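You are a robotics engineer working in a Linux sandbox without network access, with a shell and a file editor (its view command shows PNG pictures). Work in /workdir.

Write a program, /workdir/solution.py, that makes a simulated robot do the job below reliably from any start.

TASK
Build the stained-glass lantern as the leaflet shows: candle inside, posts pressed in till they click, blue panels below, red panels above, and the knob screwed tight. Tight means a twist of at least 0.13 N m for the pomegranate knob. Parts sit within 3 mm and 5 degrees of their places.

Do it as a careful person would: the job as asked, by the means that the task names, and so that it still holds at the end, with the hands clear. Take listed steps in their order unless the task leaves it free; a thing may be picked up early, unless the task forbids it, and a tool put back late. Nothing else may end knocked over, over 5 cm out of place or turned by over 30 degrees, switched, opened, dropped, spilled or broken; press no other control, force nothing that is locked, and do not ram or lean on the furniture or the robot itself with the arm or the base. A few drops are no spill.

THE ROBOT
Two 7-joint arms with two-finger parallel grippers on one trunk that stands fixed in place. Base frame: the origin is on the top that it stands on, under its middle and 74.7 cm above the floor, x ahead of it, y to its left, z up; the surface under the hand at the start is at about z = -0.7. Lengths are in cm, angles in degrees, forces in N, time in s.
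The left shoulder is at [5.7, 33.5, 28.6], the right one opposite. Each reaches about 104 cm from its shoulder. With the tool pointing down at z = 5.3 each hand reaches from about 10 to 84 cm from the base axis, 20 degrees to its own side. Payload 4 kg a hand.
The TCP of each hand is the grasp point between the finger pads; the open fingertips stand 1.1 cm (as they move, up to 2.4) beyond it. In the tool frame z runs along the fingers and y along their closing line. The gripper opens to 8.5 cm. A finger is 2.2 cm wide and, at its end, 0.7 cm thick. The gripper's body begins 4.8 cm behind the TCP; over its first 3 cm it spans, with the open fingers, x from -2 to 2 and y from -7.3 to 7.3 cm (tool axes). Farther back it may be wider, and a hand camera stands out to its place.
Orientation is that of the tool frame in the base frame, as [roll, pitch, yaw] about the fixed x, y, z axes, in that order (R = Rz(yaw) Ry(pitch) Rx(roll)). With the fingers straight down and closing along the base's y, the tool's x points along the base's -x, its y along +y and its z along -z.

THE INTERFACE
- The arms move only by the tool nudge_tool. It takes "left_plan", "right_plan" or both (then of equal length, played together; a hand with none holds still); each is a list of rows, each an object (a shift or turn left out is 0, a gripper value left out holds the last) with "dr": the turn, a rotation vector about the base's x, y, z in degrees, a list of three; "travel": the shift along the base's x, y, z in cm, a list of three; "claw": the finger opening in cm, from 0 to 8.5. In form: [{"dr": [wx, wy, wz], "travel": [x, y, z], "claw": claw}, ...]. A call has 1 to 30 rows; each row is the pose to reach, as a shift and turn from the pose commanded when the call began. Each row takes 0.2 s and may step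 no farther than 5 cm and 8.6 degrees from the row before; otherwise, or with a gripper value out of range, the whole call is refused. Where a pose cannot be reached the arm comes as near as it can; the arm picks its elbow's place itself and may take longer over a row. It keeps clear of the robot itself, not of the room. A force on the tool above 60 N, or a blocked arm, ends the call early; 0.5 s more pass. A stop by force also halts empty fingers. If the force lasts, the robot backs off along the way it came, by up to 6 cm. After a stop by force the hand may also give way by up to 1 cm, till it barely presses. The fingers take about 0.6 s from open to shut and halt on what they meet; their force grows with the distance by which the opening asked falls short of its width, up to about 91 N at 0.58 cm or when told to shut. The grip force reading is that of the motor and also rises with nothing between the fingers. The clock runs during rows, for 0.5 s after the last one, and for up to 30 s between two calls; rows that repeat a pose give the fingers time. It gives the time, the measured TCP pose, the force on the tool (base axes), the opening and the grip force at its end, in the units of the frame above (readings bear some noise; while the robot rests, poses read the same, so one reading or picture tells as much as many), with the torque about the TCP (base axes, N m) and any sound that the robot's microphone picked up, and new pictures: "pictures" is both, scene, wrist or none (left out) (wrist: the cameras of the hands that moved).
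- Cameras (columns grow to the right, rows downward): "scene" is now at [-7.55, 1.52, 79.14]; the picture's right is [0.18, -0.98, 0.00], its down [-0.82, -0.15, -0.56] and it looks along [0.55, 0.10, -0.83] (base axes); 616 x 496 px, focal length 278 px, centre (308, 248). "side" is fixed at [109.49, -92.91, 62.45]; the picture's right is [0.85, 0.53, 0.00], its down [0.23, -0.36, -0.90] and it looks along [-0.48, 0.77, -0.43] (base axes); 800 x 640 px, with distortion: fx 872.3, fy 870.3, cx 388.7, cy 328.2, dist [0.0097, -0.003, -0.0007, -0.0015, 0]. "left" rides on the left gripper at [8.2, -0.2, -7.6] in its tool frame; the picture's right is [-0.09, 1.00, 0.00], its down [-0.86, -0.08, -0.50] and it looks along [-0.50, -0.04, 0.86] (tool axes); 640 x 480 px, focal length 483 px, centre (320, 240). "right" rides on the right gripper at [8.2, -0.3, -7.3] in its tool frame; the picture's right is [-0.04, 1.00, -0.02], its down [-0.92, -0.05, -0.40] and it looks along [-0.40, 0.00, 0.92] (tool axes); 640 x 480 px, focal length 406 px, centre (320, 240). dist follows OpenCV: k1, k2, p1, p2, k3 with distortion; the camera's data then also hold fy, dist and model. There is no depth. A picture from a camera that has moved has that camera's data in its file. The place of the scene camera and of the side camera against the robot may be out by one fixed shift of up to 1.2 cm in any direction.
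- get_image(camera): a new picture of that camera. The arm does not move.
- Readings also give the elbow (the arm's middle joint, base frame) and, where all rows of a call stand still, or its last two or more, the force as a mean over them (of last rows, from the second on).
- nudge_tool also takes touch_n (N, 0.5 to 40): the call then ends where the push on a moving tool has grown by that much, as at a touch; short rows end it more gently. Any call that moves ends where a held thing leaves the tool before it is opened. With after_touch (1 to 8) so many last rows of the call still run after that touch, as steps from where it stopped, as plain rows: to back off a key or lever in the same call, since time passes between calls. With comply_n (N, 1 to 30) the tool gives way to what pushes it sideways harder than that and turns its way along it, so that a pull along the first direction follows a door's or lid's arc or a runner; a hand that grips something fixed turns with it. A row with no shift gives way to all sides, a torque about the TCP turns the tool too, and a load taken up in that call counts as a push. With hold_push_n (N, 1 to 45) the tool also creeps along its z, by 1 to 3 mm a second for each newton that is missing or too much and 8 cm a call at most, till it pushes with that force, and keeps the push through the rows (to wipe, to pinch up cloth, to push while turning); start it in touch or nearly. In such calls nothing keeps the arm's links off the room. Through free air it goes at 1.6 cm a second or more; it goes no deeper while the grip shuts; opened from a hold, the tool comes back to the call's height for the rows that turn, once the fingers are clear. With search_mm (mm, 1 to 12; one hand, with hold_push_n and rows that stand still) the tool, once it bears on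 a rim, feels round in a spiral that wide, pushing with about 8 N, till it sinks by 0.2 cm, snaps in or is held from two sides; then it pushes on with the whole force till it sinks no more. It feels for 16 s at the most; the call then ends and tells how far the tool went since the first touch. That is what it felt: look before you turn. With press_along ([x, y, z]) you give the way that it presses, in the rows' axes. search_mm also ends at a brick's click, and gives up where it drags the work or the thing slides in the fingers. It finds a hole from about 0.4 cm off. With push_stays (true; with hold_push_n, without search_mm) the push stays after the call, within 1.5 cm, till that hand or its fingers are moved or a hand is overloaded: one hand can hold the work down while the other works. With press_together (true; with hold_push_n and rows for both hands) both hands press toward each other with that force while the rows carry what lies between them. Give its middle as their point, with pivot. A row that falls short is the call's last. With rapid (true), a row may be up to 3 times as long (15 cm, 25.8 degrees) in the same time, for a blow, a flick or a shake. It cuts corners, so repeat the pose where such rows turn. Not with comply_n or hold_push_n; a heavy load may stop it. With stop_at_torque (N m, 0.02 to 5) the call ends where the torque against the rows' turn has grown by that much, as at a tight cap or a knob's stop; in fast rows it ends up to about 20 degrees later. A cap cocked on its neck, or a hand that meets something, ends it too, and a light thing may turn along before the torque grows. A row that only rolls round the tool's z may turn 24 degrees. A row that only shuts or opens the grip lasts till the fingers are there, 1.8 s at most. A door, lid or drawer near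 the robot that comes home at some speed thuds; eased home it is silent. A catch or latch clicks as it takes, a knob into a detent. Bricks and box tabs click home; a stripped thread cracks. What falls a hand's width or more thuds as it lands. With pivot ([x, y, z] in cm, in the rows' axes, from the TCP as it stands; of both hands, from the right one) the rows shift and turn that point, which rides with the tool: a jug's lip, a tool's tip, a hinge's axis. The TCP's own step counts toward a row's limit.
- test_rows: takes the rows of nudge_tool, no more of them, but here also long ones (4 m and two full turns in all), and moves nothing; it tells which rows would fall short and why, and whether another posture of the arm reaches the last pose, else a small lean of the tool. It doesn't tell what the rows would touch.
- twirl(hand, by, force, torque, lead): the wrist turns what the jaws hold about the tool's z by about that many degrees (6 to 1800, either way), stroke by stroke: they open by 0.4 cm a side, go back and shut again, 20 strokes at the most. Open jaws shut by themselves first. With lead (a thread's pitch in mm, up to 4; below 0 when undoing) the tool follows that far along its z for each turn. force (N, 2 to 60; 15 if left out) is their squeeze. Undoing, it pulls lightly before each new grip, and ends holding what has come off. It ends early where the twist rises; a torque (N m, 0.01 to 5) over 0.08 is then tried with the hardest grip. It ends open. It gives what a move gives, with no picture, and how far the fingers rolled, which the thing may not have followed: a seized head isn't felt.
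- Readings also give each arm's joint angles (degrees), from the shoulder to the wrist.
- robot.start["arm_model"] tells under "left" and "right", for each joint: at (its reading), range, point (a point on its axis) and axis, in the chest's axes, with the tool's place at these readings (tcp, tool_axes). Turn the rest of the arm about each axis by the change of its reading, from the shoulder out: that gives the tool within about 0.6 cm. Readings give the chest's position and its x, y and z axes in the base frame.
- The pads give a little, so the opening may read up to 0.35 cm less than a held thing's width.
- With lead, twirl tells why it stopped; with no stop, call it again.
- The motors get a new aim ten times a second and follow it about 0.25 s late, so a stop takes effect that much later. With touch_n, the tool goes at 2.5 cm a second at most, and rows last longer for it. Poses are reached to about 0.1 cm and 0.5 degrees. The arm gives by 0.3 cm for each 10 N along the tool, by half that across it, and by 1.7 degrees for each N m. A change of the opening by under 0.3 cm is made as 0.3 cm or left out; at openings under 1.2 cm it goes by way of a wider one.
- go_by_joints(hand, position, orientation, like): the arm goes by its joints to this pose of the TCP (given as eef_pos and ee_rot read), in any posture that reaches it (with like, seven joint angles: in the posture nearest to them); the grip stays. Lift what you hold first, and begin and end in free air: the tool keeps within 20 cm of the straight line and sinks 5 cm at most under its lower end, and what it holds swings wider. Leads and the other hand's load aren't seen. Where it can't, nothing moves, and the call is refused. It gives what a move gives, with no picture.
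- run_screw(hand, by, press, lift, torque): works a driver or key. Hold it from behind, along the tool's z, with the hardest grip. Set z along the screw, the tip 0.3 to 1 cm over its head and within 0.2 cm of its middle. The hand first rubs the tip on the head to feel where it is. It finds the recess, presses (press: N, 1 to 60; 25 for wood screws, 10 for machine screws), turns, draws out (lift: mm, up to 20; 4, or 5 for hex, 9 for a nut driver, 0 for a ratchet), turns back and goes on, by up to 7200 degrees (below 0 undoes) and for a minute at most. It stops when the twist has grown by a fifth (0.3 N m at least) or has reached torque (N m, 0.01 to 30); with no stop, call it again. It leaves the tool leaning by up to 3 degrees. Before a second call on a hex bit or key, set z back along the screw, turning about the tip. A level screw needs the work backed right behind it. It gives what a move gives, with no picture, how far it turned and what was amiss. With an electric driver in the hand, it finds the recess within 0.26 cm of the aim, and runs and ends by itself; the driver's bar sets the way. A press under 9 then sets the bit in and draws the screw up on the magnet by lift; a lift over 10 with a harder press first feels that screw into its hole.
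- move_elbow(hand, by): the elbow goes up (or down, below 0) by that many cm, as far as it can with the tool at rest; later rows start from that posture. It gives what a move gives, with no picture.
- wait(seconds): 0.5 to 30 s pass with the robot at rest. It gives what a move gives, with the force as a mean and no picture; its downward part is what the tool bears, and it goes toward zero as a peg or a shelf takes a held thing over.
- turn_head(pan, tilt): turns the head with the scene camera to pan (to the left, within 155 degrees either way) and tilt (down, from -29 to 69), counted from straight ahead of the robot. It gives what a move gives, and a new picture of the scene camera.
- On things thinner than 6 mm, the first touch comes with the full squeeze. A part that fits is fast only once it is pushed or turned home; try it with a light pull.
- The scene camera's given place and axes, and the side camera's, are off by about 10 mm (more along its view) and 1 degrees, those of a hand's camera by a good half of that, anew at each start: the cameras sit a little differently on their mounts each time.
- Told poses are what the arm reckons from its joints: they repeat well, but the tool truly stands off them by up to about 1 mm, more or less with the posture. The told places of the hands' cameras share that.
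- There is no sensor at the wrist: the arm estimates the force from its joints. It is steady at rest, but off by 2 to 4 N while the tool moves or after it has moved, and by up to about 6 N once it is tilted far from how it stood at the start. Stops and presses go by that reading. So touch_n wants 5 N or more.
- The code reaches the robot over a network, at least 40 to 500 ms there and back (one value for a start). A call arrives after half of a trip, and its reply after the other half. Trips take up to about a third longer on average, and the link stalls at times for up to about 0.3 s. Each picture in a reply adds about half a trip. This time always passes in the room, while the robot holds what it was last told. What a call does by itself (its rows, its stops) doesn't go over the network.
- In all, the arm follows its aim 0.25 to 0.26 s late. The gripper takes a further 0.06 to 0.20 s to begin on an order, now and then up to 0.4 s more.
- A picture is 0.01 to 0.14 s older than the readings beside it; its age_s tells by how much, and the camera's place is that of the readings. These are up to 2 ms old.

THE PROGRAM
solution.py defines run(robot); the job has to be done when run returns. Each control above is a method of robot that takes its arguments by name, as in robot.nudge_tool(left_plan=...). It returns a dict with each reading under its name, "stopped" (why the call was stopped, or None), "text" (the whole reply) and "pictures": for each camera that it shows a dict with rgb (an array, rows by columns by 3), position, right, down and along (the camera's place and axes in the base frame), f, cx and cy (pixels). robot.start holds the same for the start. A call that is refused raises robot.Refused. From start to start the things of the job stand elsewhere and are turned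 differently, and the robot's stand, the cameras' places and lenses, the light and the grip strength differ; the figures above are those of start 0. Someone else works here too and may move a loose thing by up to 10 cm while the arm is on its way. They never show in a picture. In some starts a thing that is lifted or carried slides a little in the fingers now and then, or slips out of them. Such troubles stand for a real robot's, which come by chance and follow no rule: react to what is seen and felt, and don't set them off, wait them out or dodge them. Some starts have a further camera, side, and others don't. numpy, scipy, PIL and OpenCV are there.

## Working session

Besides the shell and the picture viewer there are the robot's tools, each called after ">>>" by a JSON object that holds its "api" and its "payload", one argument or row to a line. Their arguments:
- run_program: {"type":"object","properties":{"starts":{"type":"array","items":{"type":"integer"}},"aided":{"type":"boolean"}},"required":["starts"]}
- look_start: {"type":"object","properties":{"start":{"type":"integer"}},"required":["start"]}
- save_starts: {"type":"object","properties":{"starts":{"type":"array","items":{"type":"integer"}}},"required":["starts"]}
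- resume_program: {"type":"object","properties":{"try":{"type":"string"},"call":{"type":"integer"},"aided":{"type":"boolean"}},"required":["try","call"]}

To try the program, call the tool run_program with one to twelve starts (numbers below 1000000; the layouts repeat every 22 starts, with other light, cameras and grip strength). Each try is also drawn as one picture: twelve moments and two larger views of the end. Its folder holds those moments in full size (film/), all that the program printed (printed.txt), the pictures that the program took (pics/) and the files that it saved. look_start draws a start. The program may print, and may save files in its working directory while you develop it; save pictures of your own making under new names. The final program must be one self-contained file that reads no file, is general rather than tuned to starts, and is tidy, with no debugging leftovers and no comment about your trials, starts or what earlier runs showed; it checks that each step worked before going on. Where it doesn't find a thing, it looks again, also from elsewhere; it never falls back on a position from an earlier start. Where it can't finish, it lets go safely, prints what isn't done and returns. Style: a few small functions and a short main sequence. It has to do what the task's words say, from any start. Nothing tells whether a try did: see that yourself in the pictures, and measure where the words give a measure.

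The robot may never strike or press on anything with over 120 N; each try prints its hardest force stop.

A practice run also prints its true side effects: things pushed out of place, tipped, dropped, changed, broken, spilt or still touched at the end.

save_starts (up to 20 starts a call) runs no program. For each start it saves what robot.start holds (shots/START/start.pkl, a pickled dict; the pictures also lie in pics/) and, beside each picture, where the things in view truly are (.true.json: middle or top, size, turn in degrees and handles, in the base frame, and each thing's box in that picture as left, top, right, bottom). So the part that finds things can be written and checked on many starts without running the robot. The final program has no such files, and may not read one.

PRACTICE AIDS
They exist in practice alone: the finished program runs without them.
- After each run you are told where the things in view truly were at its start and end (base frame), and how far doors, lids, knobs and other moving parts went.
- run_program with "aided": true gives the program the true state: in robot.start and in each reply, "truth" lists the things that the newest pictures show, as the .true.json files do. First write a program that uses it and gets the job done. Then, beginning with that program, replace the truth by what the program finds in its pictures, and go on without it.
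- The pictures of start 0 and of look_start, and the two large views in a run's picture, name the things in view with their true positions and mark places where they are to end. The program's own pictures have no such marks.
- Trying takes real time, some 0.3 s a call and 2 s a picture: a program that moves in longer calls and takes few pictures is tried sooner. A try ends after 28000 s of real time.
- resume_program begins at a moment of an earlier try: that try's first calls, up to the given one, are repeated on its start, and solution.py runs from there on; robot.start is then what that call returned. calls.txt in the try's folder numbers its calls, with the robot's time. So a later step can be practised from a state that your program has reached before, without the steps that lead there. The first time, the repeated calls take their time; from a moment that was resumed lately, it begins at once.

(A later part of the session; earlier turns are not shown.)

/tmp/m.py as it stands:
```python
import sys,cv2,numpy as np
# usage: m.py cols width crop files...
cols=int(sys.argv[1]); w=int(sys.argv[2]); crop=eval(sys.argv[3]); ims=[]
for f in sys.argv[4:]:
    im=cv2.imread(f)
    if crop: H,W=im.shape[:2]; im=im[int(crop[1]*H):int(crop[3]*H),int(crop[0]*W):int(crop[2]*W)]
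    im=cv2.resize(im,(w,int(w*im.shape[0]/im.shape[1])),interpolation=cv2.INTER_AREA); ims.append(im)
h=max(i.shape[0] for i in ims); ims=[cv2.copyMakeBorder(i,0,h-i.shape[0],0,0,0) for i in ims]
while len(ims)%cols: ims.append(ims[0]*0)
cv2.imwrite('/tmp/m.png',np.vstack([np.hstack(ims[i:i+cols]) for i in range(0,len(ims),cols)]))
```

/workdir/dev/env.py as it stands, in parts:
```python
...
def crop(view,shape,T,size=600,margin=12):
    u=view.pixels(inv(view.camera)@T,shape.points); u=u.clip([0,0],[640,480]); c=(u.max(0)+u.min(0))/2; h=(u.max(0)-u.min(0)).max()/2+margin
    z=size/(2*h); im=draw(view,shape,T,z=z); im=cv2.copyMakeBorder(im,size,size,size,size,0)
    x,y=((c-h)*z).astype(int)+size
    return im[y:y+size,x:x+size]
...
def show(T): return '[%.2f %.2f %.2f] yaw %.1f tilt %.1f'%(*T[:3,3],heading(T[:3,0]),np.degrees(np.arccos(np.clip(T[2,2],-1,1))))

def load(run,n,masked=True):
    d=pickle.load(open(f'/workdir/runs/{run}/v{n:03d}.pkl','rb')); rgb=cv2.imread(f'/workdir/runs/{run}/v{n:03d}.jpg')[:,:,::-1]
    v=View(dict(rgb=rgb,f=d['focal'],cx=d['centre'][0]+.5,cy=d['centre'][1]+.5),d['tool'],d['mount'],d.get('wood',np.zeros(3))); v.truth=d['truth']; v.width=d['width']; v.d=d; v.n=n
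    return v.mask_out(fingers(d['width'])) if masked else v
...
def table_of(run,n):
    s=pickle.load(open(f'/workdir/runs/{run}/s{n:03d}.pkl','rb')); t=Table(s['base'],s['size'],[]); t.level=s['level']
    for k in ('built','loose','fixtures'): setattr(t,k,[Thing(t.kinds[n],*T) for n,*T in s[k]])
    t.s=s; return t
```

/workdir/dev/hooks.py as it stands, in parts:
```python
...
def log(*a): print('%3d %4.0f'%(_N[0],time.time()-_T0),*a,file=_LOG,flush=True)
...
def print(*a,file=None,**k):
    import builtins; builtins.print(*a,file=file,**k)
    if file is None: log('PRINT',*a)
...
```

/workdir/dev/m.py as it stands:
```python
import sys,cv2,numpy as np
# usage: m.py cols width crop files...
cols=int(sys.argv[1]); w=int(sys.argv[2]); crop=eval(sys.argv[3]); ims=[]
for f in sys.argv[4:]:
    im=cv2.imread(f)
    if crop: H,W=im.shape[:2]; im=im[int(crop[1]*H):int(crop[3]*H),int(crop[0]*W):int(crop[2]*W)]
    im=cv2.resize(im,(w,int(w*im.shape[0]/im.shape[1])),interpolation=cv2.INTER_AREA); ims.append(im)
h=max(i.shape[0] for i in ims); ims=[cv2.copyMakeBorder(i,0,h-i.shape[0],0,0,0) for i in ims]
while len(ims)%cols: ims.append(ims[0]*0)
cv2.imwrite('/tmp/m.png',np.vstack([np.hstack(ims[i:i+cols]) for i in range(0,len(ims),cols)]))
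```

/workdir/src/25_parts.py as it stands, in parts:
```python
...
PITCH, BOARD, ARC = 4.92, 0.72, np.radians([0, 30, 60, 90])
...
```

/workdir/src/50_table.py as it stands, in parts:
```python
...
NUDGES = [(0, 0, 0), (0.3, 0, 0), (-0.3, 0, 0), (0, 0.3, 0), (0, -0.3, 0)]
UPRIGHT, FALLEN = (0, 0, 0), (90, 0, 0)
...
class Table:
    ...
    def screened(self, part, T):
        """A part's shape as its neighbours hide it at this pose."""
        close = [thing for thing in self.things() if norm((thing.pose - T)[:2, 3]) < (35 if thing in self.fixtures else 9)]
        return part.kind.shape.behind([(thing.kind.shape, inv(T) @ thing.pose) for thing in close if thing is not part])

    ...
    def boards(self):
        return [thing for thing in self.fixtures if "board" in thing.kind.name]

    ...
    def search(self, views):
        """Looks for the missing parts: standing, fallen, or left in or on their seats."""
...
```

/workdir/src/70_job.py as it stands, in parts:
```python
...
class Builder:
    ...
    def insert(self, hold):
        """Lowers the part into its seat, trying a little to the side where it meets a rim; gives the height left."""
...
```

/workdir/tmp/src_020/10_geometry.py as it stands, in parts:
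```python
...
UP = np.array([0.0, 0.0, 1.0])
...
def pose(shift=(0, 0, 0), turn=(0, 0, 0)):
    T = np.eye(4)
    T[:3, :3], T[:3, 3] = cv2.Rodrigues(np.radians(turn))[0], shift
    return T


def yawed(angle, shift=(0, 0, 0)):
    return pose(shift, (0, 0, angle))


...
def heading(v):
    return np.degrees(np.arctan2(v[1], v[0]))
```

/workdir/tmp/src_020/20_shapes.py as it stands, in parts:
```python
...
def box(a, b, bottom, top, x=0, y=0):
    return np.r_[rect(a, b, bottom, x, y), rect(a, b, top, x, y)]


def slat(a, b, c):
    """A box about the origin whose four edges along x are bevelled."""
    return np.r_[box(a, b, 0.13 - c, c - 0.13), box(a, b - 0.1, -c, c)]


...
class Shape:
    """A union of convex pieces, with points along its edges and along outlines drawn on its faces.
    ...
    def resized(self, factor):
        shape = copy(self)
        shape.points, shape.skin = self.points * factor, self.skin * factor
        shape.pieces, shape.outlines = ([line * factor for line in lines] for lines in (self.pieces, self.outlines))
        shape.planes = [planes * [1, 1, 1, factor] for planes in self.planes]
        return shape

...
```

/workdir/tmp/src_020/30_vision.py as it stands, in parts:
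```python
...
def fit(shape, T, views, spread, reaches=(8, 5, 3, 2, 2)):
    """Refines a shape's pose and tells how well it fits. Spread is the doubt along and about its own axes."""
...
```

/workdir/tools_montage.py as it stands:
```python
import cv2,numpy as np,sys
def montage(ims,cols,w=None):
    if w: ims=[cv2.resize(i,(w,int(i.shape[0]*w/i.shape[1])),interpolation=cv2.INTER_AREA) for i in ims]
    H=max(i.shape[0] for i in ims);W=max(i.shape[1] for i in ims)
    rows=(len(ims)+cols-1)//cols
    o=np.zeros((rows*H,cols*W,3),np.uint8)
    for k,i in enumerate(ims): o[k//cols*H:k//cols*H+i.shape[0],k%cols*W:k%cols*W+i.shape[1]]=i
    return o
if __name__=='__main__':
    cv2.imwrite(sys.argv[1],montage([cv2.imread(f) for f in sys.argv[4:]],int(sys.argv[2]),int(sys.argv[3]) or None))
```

View /tmp/m.png

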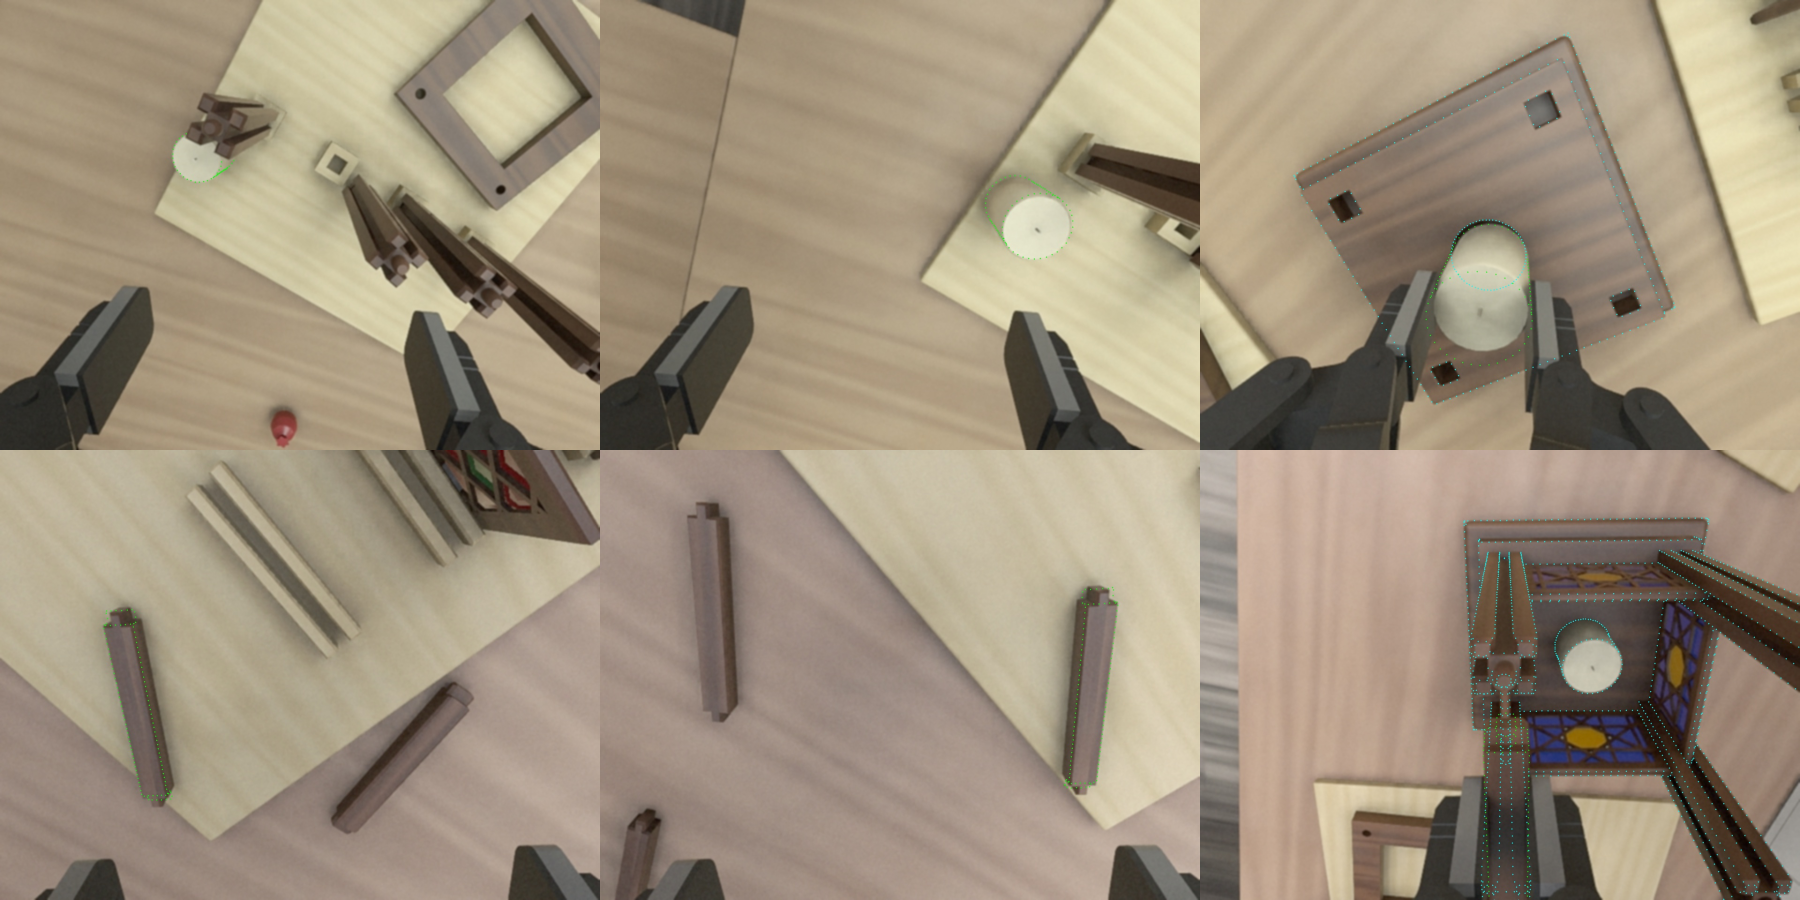

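```bash
cd /workdir && export OMP_NUM_THREADS=1 OPENBLAS_NUM_THREADS=1; cat > tmp/b.py <<'E'
import sys; sys.path.insert(0,'dev')
from env import *
R='023_start61'; t=table_of(R,277); V=[load(R,n) for n in (279,281)]
part=min(t.loose,key=lambda p:norm(p.pose[:2,3]-[42.9,-33.5])); print(show(part.pose),t.level,[show(b.pose) for b in t.boards()])
poses=[pose(d)@part.pose for d in NUDGES+[BOARD*UP,-BOARD*UP]]; poses+=[T@pose(turn=FALLEN) for T in poses]; ims=[]
for i,T0 in enumerate(poses):
    sh=t.screened(part,T0); T,s=fit(sh,T0,V,part.kind.doubt,(8,6,4,3,2,2)); print(show(T0),show(T),'%.2f'%s,'%.2f'%fit(part.kind.shape,T,V,(0,)*6,(2,))[1])
    if i in (0,13): ims+=[crop(v,sh,T,450) for v in V]
cv2.imwrite('/tmp/m.png',np.hstack(ims))
E
python tmp/b.py
```

```text
[42.86 -33.54 1.06] yaw 47.4 tilt 0.0 -0.2339147898194719 ['[46.53 28.99 -0.23] yaw 16.4 tilt 0.0', '[55.63 -27.52 -0.23] yaw -5.6 tilt 0.0']
[42.86 -33.54 1.06] yaw 47.4 tilt 0.0 [42.89 -33.50 1.18] yaw 47.4 tilt 0.1 0.53 0.53
[43.16 -33.54 1.06] yaw 47.4 tilt 0.0 [42.89 -33.50 1.18] yaw 47.4 tilt 0.1 0.53 0.53
[42.56 -33.54 1.06] yaw 47.4 tilt 0.0 [42.81 -33.60 0.95] yaw 47.5 tilt 0.2 0.47 0.47
[42.86 -33.24 1.06] yaw 47.4 tilt 0.0 [42.89 -33.50 1.18] yaw 47.4 tilt 0.1 0.53 0.53
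[42.86 -33.84 1.06] yaw 47.4 tilt 0.0 [42.89 -33.50 1.18] yaw 47.4 tilt 0.1 0.53 0.53
[42.86 -33.54 1.78] yaw 47.4 tilt 0.0 [42.84 -33.49 1.07] yaw 47.5 tilt 0.2 0.50 0.50
[42.86 -33.54 0.34] yaw 47.4 tilt 0.0 [42.80 -33.61 0.95] yaw 47.4 tilt 0.1 0.72 0.46
[42.86 -33.54 1.06] yaw 47.4 tilt 90.0 [42.90 -33.55 1.02] yaw 48.0 tilt 90.0 0.42 0.42
[43.16 -33.54 1.06] yaw 47.4 tilt 90.0 [42.90 -33.55 1.02] yaw 48.0 tilt 90.0 0.42 0.42
[42.56 -33.54 1.06] yaw 47.4 tilt 90.0 [42.80 -33.61 0.95] yaw 47.4 tilt 90.0 0.44 0.44
[42.86 -33.24 1.06] yaw 47.4 tilt 90.0 [42.90 -33.54 1.01] yaw 48.0 tilt 90.0 0.42 0.42
[42.86 -33.84 1.06] yaw 47.4 tilt 90.0 [42.80 -33.61 1.09] yaw 47.5 tilt 90.0 0.39 0.39
[42.86 -33.54 1.78] yaw 47.4 tilt 90.0 [42.81 -33.52 1.07] yaw 47.5 tilt 90.0 0.44 0.45
[42.86 -33.54 0.34] yaw 47.4 tilt 90.0 [42.89 -33.51 0.95] yaw 47.4 tilt 90.0 0.64 0.43
```

View /tmp/m.png

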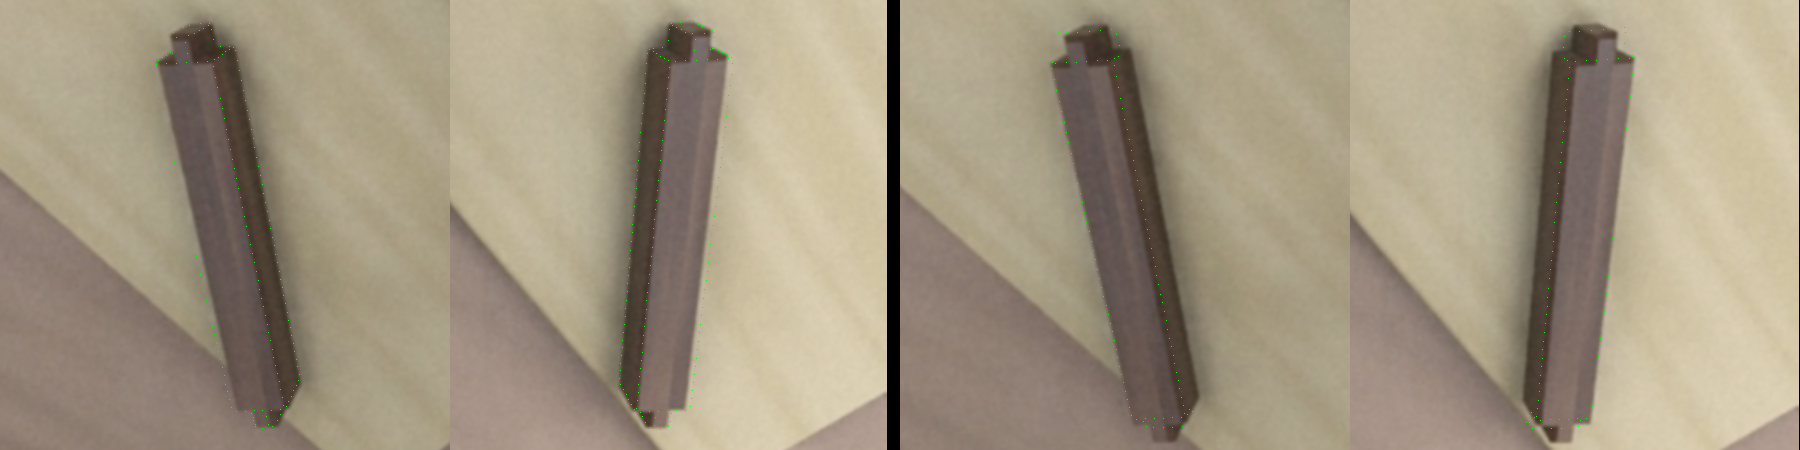

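```bash
cd /workdir && cat > dev/stats.py <<'E'
import sys,re,glob,collections
import numpy as np
S=collections.defaultdict(list)
for d in sys.argv[1:]:
    kind=None; k=0; tag=d.split('start')[1]
    for l in open(d+'/log.txt'):
        if m:=re.search(r'ADVANCE ([a-z ]+)',l): kind=m[1].strip()
        if m:=re.search(r'fit (\w+) ([\d.]+) d\[(.*?)\]',l):
            what=m[1]
            if what=='sight': what=('held','lantern')[k%2]; k+=1
            S[what,kind].append((float(m[2]),float(m[3].split()[2]),tag+':'+l.split()[0]))
        if m:=re.search(r' left \[(.*?)\] of',l): S['left',kind].append((-float(m[1].split()[2]),float(m[1].split()[2]),tag+':'+l.split()[0]))
for key in sorted(S):
    v=sorted(S[key]); z=[x[1] for x in v]
    print('%-10s %-10s n%3d med %.2f'%(*key,len(v),v[len(v)//2][0]),' '.join('%.2f@%s'%(x[0],x[2]) for x in v[:4]),'| z %.2f %.2f %.2f'%(min(z),np.median(z),max(z)) if key[0]!='lantern' else '')
E
python dev/stats.py runs/020* runs/023*
```

```text
check_seat blue panel n 24 med 0.71 0.56@23:226 0.58@61:255 0.61@44:326 0.61@50:506 | z -0.08 0.01 0.07
check_seat candle     n  7 med 0.78 0.08@50:246 0.70@30:111 0.75@61:100 0.78@44:164 | z -0.14 -0.07 -0.01
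check_seat frame      n  5 med 0.76 0.70@30:661 0.75@50:751 0.76@44:543 0.78@23:497 | z 0.01 0.08 0.09
check_seat knob       n  3 med 0.53 0.52@50:855 0.53@44:621 0.54@49:756 | z 0.26 0.26 0.27
check_seat post       n 24 med 0.77 0.69@30:133 0.71@30:156 0.71@50:370 0.71@23:137 | z 0.00 0.05 0.09
check_seat rail       n 23 med 0.57 0.46@23:387 0.49@30:498 0.51@44:414 0.51@61:705 | z -0.18 -0.10 0.01
check_seat red panel  n 20 med 0.69 0.62@44:458 0.64@44:479 0.65@49:646 0.65@50:665 | z -0.03 0.02 0.07
check_seat roof       n  5 med 0.72 0.65@30:682 0.70@23:519 0.72@44:564 0.75@50:774 | z 0.03 0.08 0.12
hand_over  rail       n  4 med 0.66 0.60@61:299 0.63@23:372 0.66@23:335 0.71@61:1128 | z -0.08 -0.02 0.16
hand_over  red panel  n  1 med 0.82 0.82@49:624 | z -0.06 -0.06 -0.06
held       blue panel n 24 med 0.66 0.49@23:217 0.56@30:229 0.56@49:280 0.56@49:302 | z -0.25 0.00 0.50
held       candle     n  8 med 0.76 0.26@50:235 0.34@50:225 0.58@44:153 0.62@49:91 | z -0.27 -0.23 0.50
held       frame      n  5 med 0.74 0.54@23:489 0.69@30:653 0.74@50:743 0.76@44:535 | z -0.03 0.00 0.29
held       knob       n  9 med 0.63 0.52@49:714 0.55@44:577 0.56@30:707 0.61@23:762 | z -0.22 0.01 0.02
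held       post       n 27 med 0.73 0.55@50:406 0.57@49:137 0.58@50:361 0.64@44:221 | z -0.24 -0.20 -0.00
held       rail       n 57 med 0.60 0.37@61:305 0.38@61:368 0.39@61:312 0.39@61:361 | z -0.24 0.00 0.25
held       red panel  n 25 med 0.65 0.42@50:699 0.46@30:567 0.47@50:678 0.48@49:594 | z -0.25 0.00 0.75
held       roof       n  5 med 0.68 0.62@23:510 0.64@30:674 0.68@44:556 0.71@50:764 | z -0.24 -0.08 0.04
inspect    base       n  2 med 0.76 0.74@44:80 0.76@30:79 | z -0.04 -0.03 -0.02
inspect    blue panel n 28 med 0.79 0.21@30:392 0.45@30:319 0.52@30:438 0.72@23:230 | z -0.72 0.01 0.06
inspect    candle     n 11 med 0.49 0.35@50:77 0.39@50:216 0.45@23:76 0.47@30:91 | z -0.72 -0.01 0.01
inspect    frame      n  5 med 0.81 0.80@30:644 0.81@49:650 0.81@23:480 0.83@44:526 | z -0.02 0.00 0.05
inspect    knob       n 43 med 0.49 0.46@30:854 0.46@30:914 0.47@30:1118 0.47@30:1070 | z -0.17 0.00 0.08
inspect    post       n 24 med 0.70 0.63@30:160 0.63@23:141 0.66@61:148 0.67@23:98 | z 0.02 0.06 0.09
inspect    rail       n 36 med 0.66 0.51@49:361 0.52@49:383 0.52@30:481 0.53@61:687 | z -0.57 -0.08 0.13
inspect    red panel  n 21 med 0.82 0.60@49:606 0.76@23:457 0.76@50:619 0.78@30:558 | z -0.03 0.01 0.05
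inspect    roof       n  5 med 0.75 0.66@23:501 0.72@30:665 0.75@44:547 0.82@49:671 | z 0.03 0.11 0.16
lantern    blue panel n 24 med 0.74 0.68@23:217 0.68@23:239 0.69@49:302 0.70@23:262 
lantern    candle     n  8 med 0.74 0.65@30:100 0.69@23:85 0.71@49:91 0.73@50:225 
lantern    frame      n  5 med 0.58 0.48@30:653 0.55@49:659 0.58@23:489 0.59@50:743 
lantern    knob       n  9 med 0.46 0.23@23:650 0.23@23:706 0.31@23:593 0.32@23:533 
lantern    post       n 27 med 0.73 0.61@30:169 0.63@30:205 0.64@30:198 0.65@30:191 
lantern    rail       n 57 med 0.68 0.55@23:378 0.57@30:512 0.60@30:546 0.61@23:341 
lantern    red panel  n 25 med 0.64 0.55@23:466 0.60@30:631 0.60@49:594 0.61@23:444 
lantern    roof       n  5 med 0.68 0.63@44:556 0.67@30:674 0.68@23:510 0.83@49:680 
left       base       n  2 med 0.01 0.00@44:86 0.01@30:85 | z -0.01 -0.01 -0.00
left       blue panel n 24 med -0.01 -0.45@49:328 -0.25@30:232 -0.24@30:381 -0.14@61:271 | z -0.04 0.01 0.45
left       candle     n  8 med -0.28 -2.33@50:237 -2.32@50:227 -1.20@30:102 -0.98@23:87 | z 0.16 0.63 2.33
left       frame      n  5 med -0.07 -0.09@49:661 -0.08@44:537 -0.07@23:491 -0.03@30:655 | z 0.03 0.07 0.09
left       knob       n 43 med 0.02 -0.96@49:716 -0.94@30:709 -0.86@50:790 -0.74@44:579 | z -0.86 -0.02 0.96
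left       post       n 27 med -0.21 -1.32@44:245 -1.27@30:200 -1.24@30:193 -0.36@50:363 | z 0.02 0.21 1.32
left       rail       n 60 med -7.52 -8.69@61:534 -8.68@61:513 -8.68@61:527 -8.67@61:541 | z -0.23 7.52 8.69
left       red panel  n 25 med -0.04 -6.95@49:632 -6.76@50:631 -6.76@50:638 -6.74@50:645 | z 0.00 0.04 6.95
left       roof       n  5 med -0.11 -0.18@50:766 -0.16@23:512 -0.11@49:682 -0.10@30:676 | z 0.05 0.11 0.18
```

```bash
cd /workdir && awk '($1>=619 && $1<=705)' runs/023_start50/log.txt | grep -v "touch_n" | cut -c1-170 | head -70; python dev/m.py 3 600 None runs/023_start50/o{629,678,699}_sight.jpg
```

```text
619 1535   fit inspect 0.76 d[0.02 0.02 0.02] r[ 0.1  0.  -0.1] [0.76 0.76 0.66]
619 1535   plan right red panel SEAT grasp [0.00 0.00 3.97] y180.0 t0.0 open 2.5 from [69.74 -43.81 3.29] y90.8 t0.0 to [61.03 -11.57 13.11] y-101.1 t0.0
622 1541     r  {} [69.78, -43.76, 7.25] F [0.4, 0.3, 0.3] w 0.48 62.1 
627 1553      true in hand [ 0.07  0.01 -0.32] tilt 0
629 1555      true in hand [ 0.01 -0.01 -0.35] tilt 0
629 1555   fit sight 0.71 d[-0.   -0.    0.25] r[ 0. -0. -0.] [0.69 0.64 0.61]
629 1555   fit sight 0.69 d[0.   0.02 0.  ] r[-0.  -0.   0.1] [0.69 0.69 0.69]
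631 1560    left [ 0.03 -0.01  6.76] of 7.4
634 1564      true in hand [ 0.01 -0.03 -0.06] tilt 0
636 1566      true in hand [ 0.02 -0.07 -0.11] tilt 1
636 1567   fit sight 0.68 d[-0. -0.  0.] r[ 0. -0. -0.] [0.66 0.65 0.58]
636 1567   fit sight 0.69 d[-0.01 -0.    0.  ] r[-0. -0. -0.] [0.69 0.69 0.69]
638 1572    left [-0.01  0.01  6.76] of 7.4
641 1576      true in hand [ 0.04  0.01 -0.12] tilt 0
643 1578      true in hand [ 0.    0.03 -0.11] tilt 0
643 1578   fit sight 0.69 d[-0. -0.  0.] r[ 0. -0. -0.] [0.68 0.64 0.63]
643 1578   fit sight 0.69 d[0. 0. 0.] r[-0. -0.  0.] [0.69 0.69 0.69]
645 1584    left [0.   0.02 6.74] of 7.4
648 1587      true in hand [-0.03  0.01 -0.14] tilt 0
650 1589      true in hand [ 0.   -0.02 -0.11] tilt 0
650 1589   fit sight 0.68 d[-0. -0.  0.] r[ 0. -0. -0.] [0.66 0.62 0.62]
650 1589   fit sight 0.69 d[-0.01  0.01  0.  ] r[-0. -0.  0.] [0.69 0.69 0.69]
652 1594    left [-0.01  0.03  6.72] of 7.4
655 1598      true in hand [ 0.03 -0.05 -0.07] tilt 0
657 1600      true in hand [ 0.05  0.03 -0.13] tilt 0
657 1600   fit sight 0.68 d[-0. -0.  0.] r[ 0. -0. -0.] [0.67 0.63 0.62]
657 1600   fit sight 0.68 d[ 0.   -0.01  0.  ] r[-0.  0. -0.] [0.68 0.68 0.68]
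659 1609    left [0.01 0.04 0.04] of 7.4
660 1611     r  {} [61.05, -11.45, 17.36] F [-1.0, -0.1, 3.6] w 2.48 0.1 
665 1616   fit check_seat 0.65 d[-0.01  0.02  0.04] r[-0.3  0.   0.1] 
665 1616 ADVANCE red panel [-29   2   3  88   0  91  42] [ 16  34 -16  71   9  76  47]
669 1623   fit inspect 0.84 d[0.04 0.   0.03] r[-0.  0.  0.] [0.84 0.84 0.83]
669 1624   plan right red panel SEAT grasp [0.00 0.00 3.97] y180.0 t0.0 open 2.5 from [62.40 -44.52 3.29] y-100.4 t0.0 to [57.13 -5.79 13.11] y169.0 t0.0
672 1629     r  {} [62.4, -44.52, 7.24] F [-1.3, -0.2, 3.6] w 0.48 62.6 
676 1638      true in hand [-0.03 -0.03 -0.06] tilt 0
678 1639      true in hand [-0.03 -0.02 -0.06] tilt 0
678 1640   fit sight 0.47 d[-0.  0. -0.] r[-0. -0. -0.] [0.46 0.45 0.39]
678 1640   fit sight 0.63 d[ 0.01  0.02 -0.  ] r[-0.   0.  -0.1] [0.63 0.63 0.63]
680 1652    left [0.04 0.02 0.01] of 7.4
681 1653     r  {} [57.16, -5.76, 17.06] F [0.3, 0.1, 1.8] w 2.48 0.1 
686 1659   fit check_seat 0.74 d[-0.01 -0.02  0.03] r[-0.   0.1 -0.1] 
686 1659 ADVANCE red panel [-29   2   3  88   0  91  42] [ 34  47   3  44  -2  88 -43]
690 1666   fit inspect 0.82 d[0.01 0.   0.02] r[0.  0.  0.1] [0.82 0.82 0.82]
690 1667   plan right red panel SEAT grasp [0.00 0.00 3.97] y180.0 t0.0 open 2.5 from [62.51 -32.15 3.29] y-105.0 t0.0 to [55.22 -15.44 13.11] y168.9 t0.0
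693 1673     r  {} [62.49, -32.2, 7.28] F [0.6, -0.4, 2.3] w 0.48 62.5 
697 1681      true in hand [ 0.02 -0.05 -0.04] tilt 0
699 1683      true in hand [-0.05 -0.09  0.03] tilt 0
699 1684   fit sight 0.42 d[ 0. -0.  0.] r[ 0.  0. -0.] [0.41 0.4  0.36]
699 1684   fit sight 0.62 d[ 0.02 -0.01 -0.  ] r[-0.   0.   0.1] [0.62 0.62 0.62]
701 1696    left [ 0.05 -0.   -0.  ] of 7.4
702 1698     r  {} [55.25, -15.43, 17.1] F [-0.9, -0.6, 2.0] w 2.48 0.1 
```

View /tmp/m.png

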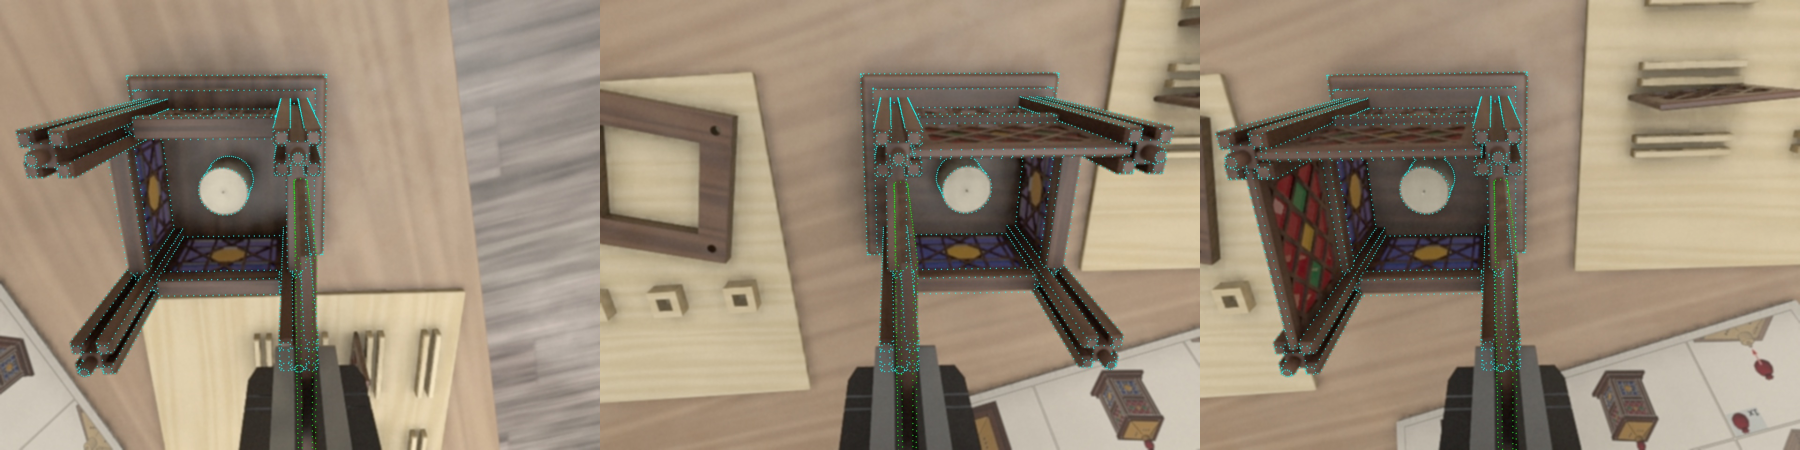

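```bash
cd /workdir && awk '($1>=790)' runs/023_start50/log.txt | sed "s/{'hand': '[a-z]*', 'by': 360, 'force': 15, 'lead': 1.25, 'torque': 0.18}//" | cut -c1-190; for s in 44 49; do grep -B12 TORQUE runs/023_start$s/log.txt | sed "s/{'hand': '[a-z]*', 'by': 360, 'force': 15, 'lead': 1.25, 'torque': 0.18}//" | cut -c1-190 | tail -9; done
```

```text
790 1894     r  {'touch_n': 6} [56.21, -10.67, 25.17] F [0.6, 0.3, 2.5] w 2.69 65.8 stopped in row 11: touch
790 1894    left [ 0.02 -0.01  0.86] of 2.0
791 1958     r twirl  [56.14, -10.6, 25.1] F [-0.3, 0.1, -0.2] w 3.88 0.1 fingers rolled: 360.0 / strokes: 4
792 1959     r  {} [56.13, -10.57, 25.09] F [-1.0, -0.5, 0.5] w 3.88 0.1 
794 2011     r twirl  [56.14, -10.63, 25.04] F [-0.2, -1.3, 1.3] w 3.88 0.2 fingers rolled: 360.0 / strokes: 3
797 2066     r twirl  [56.25, -10.56, 24.85] F [-0.1, -0.5, 1.7] w 3.91 0.0 fingers rolled: 360.0 / strokes: 3
800 2118     r twirl  [56.08, -10.66, 24.67] F [-0.1, -0.7, 1.1] w 3.91 0.1 fingers rolled: 360.0 / strokes: 3
803 2171     r twirl  [56.23, -10.68, 24.57] F [-0.8, 0.8, 1.3] w 3.91 0.0 fingers rolled: 360.0 / strokes: 3
806 2221     r twirl  [56.1, -10.59, 24.53] F [-0.8, -2.0, 1.7] w 3.91 0.1 fingers rolled: 360.0 / strokes: 3
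809 2278     r twirl  [56.2, -10.65, 24.42] F [-0.3, -1.3, 1.6] w 3.91 0.0 fingers rolled: 193.0 / strokes: 4 / stopped: the twist at the wrist rose to the torque asked for
812 2283     r  {} [56.13, -10.65, 24.39] F [0.7, -1.1, 0.6] w 2.65 65.6 
814 2289     r  {} [56.13, -10.66, 24.39] F [0.6, -0.8, 2.8] w 2.65 65.7 
815 2292     r  {} [56.13, -10.65, 24.39] F [0.6, -0.9, 2.9] w 2.65 65.3 
816 2295     r  {} [56.13, -10.64, 24.39] F [0.7, -0.7, 2.9] w 2.65 65.6 
817 2299     r  {} [56.13, -10.64, 24.39] F [0.5, -0.8, 3.2] w 2.65 65.7 
818 2302     r  {} [56.13, -10.64, 24.39] F [0.7, -1.0, 3.2] w 2.65 65.6 
819 2306     r  {} [56.13, -10.66, 24.39] F [0.8, -1.3, 3.5] w 2.65 65.4 
820 2309     r  {} [56.14, -10.68, 24.39] F [0.8, -1.3, 3.1] w 2.65 65.6 
821 2313     r  {} [56.16, -10.69, 24.38] F [0.8, -1.0, 3.1] w 2.65 65.6 
822 2315     r  {} [56.18, -10.68, 24.26] F [0.3, -0.7, 0.7] w 4.01 0.1 
822 2315   TORQUE 0.04
823 2343     r twirl  [56.07, -10.51, 24.34] F [1.8, -0.6, 0.0] w 3.91 0.1 fingers rolled: 1.0 / strokes: 2 / stopped: the twist at the wrist rose to the torque asked for
824 2343     r  {} [56.08, -10.51, 24.35] F [1.8, -0.6, -0.1] w 3.91 0.1 
826 2348     r  {} [56.24, -10.64, 24.31] F [-0.4, -1.0, 0.9] w 2.69 65.4 
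828 2356     r  {} [56.24, -10.64, 24.31] F [-0.6, -0.9, 3.3] w 2.69 65.6 
829 2359     r  {} [56.24, -10.64, 24.31] F [-0.6, -0.8, 3.3] w 2.69 65.7 
830 2362     r  {} [56.24, -10.64, 24.31] F [-0.8, -0.8, 3.1] w 2.69 66.0 
831 2366     r  {} [56.24, -10.64, 24.31] F [-0.8, -0.7, 3.3] w 2.69 65.6 
832 2370     r  {} [56.24, -10.64, 24.31] F [-0.8, -0.9, 3.2] w 2.69 65.7 
833 2374     r  {} [56.22, -10.66, 24.3] F [-0.6, -1.0, 3.3] w 2.69 66.0 
834 2378     r  {} [56.24, -10.69, 24.3] F [-0.6, -0.6, 3.3] w 2.69 65.6 
835 2381     r  {} [56.24, -10.69, 24.3] F [-1.2, -1.8, 3.7] w 2.69 65.9 
836 2384     r  {} [56.19, -10.58, 24.21] F [-0.4, 0.0, 1.0] w 4.05 0.1 
836 2384   TORQUE 0.14
837 2413     r twirl  [56.22, -10.61, 24.23] F [0.3, -0.2, 1.2] w 3.91 0.0 fingers rolled: 2.0 / strokes: 2 / stopped: the twist at the wrist rose to the torque asked for
838 2414     r  {} [56.22, -10.62, 24.23] F [-0.2, -0.5, 1.0] w 3.91 0.0 
840 2418     r  {} [56.19, -10.7, 24.36] F [-0.8, 0.3, 0.4] w 2.69 65.8 
842 2425     r  {} [56.19, -10.7, 24.36] F [-0.9, 0.0, 3.1] w 2.69 65.5 
843 2429     r  {} [56.2, -10.7, 24.36] F [-0.9, 0.2, 3.1] w 2.69 65.9 
844 2433     r  {} [56.2, -10.7, 24.36] F [-1.1, 0.3, 2.9] w 2.69 65.7 
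845 2437     r  {} [56.21, -10.7, 24.36] F [-1.2, 0.3, 2.7] w 2.69 65.9 
846 2441     r  {} [56.2, -10.67, 24.36] F [-1.2, 0.3, 2.8] w 2.69 66.0 
847 2444     r  {} [56.19, -10.67, 24.36] F [-1.3, 0.0, 2.5] w 2.69 66.2 
848 2448     r  {} [56.19, -10.66, 24.36] F [-1.2, -0.3, 2.5] w 2.69 66.2 
849 2450     r  {} [56.16, -10.66, 24.27] F [-1.1, -0.5, 0.8] w 4.05 0.0 
849 2450   TORQUE 0.20
850 2451     r  {} [56.17, -10.65, 24.27] F [-1.1, -0.5, 0.8] w 4.62 0.0 
855 2458   fit check_seat 0.52 d[-0.06 -0.01  0.27] r[-0.1 -0.5  0. ] 
856 2461 PRINT The lantern is built.
856 2461 PRINT calls 856 wall 2461
608 1563     l  {} [46.05, 8.05, 24.51] F [1.0, 1.2, 4.7] w 2.64 40.4 
609 1567     l  {} [46.06, 8.04, 24.51] F [1.6, 2.3, 5.1] w 2.64 40.0 
610 1570     l  {} [46.08, 8.01, 24.51] F [1.9, 1.7, 4.0] w 2.64 39.4 
611 1573     l  {} [46.07, 8.02, 24.51] F [2.5, 1.0, 3.5] w 2.64 39.3 
612 1576     l  {} [46.07, 8.02, 24.51] F [2.5, 0.9, 3.4] w 2.64 39.9 
613 1579     l  {} [46.06, 8.02, 24.51] F [2.1, 0.1, 4.0] w 2.64 39.8 
614 1583     l  {} [46.03, 7.99, 24.5] F [1.6, -0.6, 4.0] w 2.64 39.7 
615 1586     l  {} [45.96, 7.98, 24.43] F [0.9, -1.4, 1.0] w 4.03 0.1 
615 1586   TORQUE 0.30
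743 2170     r  {} [56.03, -7.99, 26.58] F [-0.2, -0.9, 2.7] w 2.83 40.9 
744 2173     r  {} [56.04, -8.0, 26.58] F [0.0, -0.8, 2.7] w 2.83 41.2 
745 2176     r  {} [56.04, -8.0, 26.58] F [-0.2, -1.4, 3.0] w 2.83 40.4 
746 2179     r  {} [56.03, -7.98, 26.58] F [-0.7, -1.8, 3.0] w 2.83 40.5 
747 2182     r  {} [56.01, -7.96, 26.58] F [-0.5, -1.9, 3.0] w 2.83 40.8 
748 2185     r  {} [56.01, -7.94, 26.58] F [-0.4, -1.9, 3.0] w 2.83 41.0 
749 2188     r  {} [56.0, -7.92, 26.58] F [0.2, -1.6, 2.7] w 2.83 40.7 
750 2190     r  {} [56.0, -7.96, 26.49] F [-1.2, -1.1, -0.8] w 4.0 0.0 
750 2190   TORQUE 0.54
```

```bash
cd /workdir && export OMP_NUM_THREADS=1 OPENBLAS_NUM_THREADS=1; cat > dev/cases.py <<'E'
import sys; sys.path.insert(0,'dev')
from env import *
import re
def cases(name,runs=('020*','023*')):
    """(run, table, part, views) for each inspect of this kind"""
    out=[]
    for d in sorted(sum((glob.glob('runs/'+r) for r in runs),[])):
        R=d[5:]; st=None
        for l in open(d+'/log.txt'):
            if m:=re.search(r'^ *(\d+) +\d+ ADVANCE',l): st=int(m[1])
            if (m:=re.search(r'^ *(\d+) +\d+ +plan \w+ '+name+r' .*from \[(.*?)\]',l)):
                n=int(m[1]); t=table_of(R,st); p=np.array(m[2].split(),float); part=min(t.loose,key=lambda x:norm(x.pose[:3,3]-p))
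                V=[load(R,k) for k in range(st+1,n+1) if os.path.exists(f'{d}/v{k:03d}.pkl')]
                if len(V)==2: out.append((R+':%d'%n,t,part,V))
    return out
E
cat > tmp/b.py <<'E'
import sys; sys.path.insert(0,'dev')
from cases import *
C=[]
for R,t,part,V in cases('rail'):
    x=min(V[0].truth+V[1].truth,key=lambda x:norm(x['centre']-part.pose[:3,3]))
    if 'rail' not in x['name'] or x['tilt'] not in (0,90): continue
    T=yawed(heading(part.pose[:3,0]),part.pose[:3,3])@pose(turn=(x['tilt'],0,0)); C.append([R,t,T,V,x])
print(len(C))
def make(q): return Shape([box(q[0],q[1],-q[2],q[2]),slat(q[3],q[4],q[5])],step=.2)
def ev(q,pr=False):
    S=make(q); s=[]
    for c in C:
        R,t,T,V,x=c; T2,sc=fit(S.resized(t.size),T,V,(.5,.5,.5,.1,5,5),(6,4,3,2)); s.append(sc)
        if pr: print(R,x['tilt'],'%.2f z %.2f size %.3f'%(sc,(T2[2,3]-t.level)/t.size%BOARD,t.size),x['size'])
    return np.mean(s)
q=np.array([3.82,.567,.567,4.29,.24,.55]); best=ev(q); print(best)
for step in (.05,.025,.012):
    for i in (2,1,5,0,3,4):
        for sg in (-1,1):
            moved=False
            while (s:=ev(q+sg*step*np.eye(6)[i]))>best: best=s; q=q+sg*step*np.eye(6)[i]; moved=True
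            if moved: break
    print(step,q,best)
ev(q,True)
E
python tmp/b.py
```

```text
28
0.5692317621065127
0.05 [3.87  0.567 0.467 4.34  0.24  0.55 ] 0.6901975282737298
0.025 [3.895 0.567 0.467 4.34  0.24  0.55 ] 0.6948930264445974
0.012 [3.895 0.567 0.455 4.34  0.24  0.562] 0.6986910392602
020_start23:275 0 0.73 z 0.61 size 1.030 [9.0, 1.2, 1.2]
020_start23:297 0 0.73 z 0.61 size 1.030 [9.0, 1.2, 1.2]
020_start23:318 90 0.46 z 0.02 size 1.030 [9.0, 1.2, 1.2]
020_start23:355 90 0.56 z 0.55 size 1.030 [9.0, 1.2, 1.2]
020_start30:460 0 0.79 z 0.56 size 1.025 [8.9, 1.2, 1.2]
020_start30:481 0 0.73 z 0.56 size 1.025 [8.9, 1.2, 1.2]
020_start30:503 0 0.50 z 0.29 size 1.025 [8.9, 1.2, 1.2]
020_start30:525 0 0.74 z 0.52 size 1.025 [8.9, 1.2, 1.2]
020_start30:537 0 0.75 z 0.51 size 1.025 [8.9, 1.2, 1.2]
023_start44:352 0 0.75 z 0.51 size 0.997 [8.7, 1.1, 1.1]
023_start44:374 0 0.68 z 0.53 size 0.997 [8.7, 1.1, 1.1]
023_start44:397 0 0.77 z 0.52 size 0.997 [8.7, 1.1, 1.1]
023_start44:419 0 0.65 z 0.47 size 0.997 [8.7, 1.1, 1.1]
023_start49:339 0 0.79 z 0.53 size 1.054 [9.2, 1.2, 1.2]
023_start49:361 0 0.76 z 0.49 size 1.054 [9.2, 1.2, 1.2]
023_start49:383 0 0.73 z 0.49 size 1.054 [9.2, 1.2, 1.2]
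023_start49:405 0 0.75 z 0.50 size 1.054 [9.2, 1.2, 1.2]
023_start49:453 0 0.67 z 0.50 size 1.054 [9.2, 1.2, 1.2]
023_start49:466 0 0.74 z 0.52 size 1.054 [9.2, 1.2, 1.2]
023_start50:532 0 0.74 z 0.56 size 1.001 [8.7, 1.1, 1.1]
023_start50:554 0 0.78 z 0.57 size 1.001 [8.7, 1.1, 1.1]
023_start50:575 0 0.73 z 0.55 size 1.001 [8.7, 1.1, 1.1]
023_start50:597 0 0.66 z 0.57 size 1.001 [8.7, 1.1, 1.1]
023_start61:281 0 0.78 z 0.58 size 1.004 [8.8, 1.1, 1.1]
023_start61:502 0 0.71 z 0.57 size 1.004 [8.8, 1.1, 1.1]
023_start61:687 0 0.72 z 0.57 size 1.004 [8.8, 1.1, 1.1]
023_start61:1046 0 0.76 z 0.00 size 1.004 [8.8, 1.1, 1.1]
023_start61:1111 90 0.40 z 0.37 size 1.004 [8.8, 1.1, 1.1]
```

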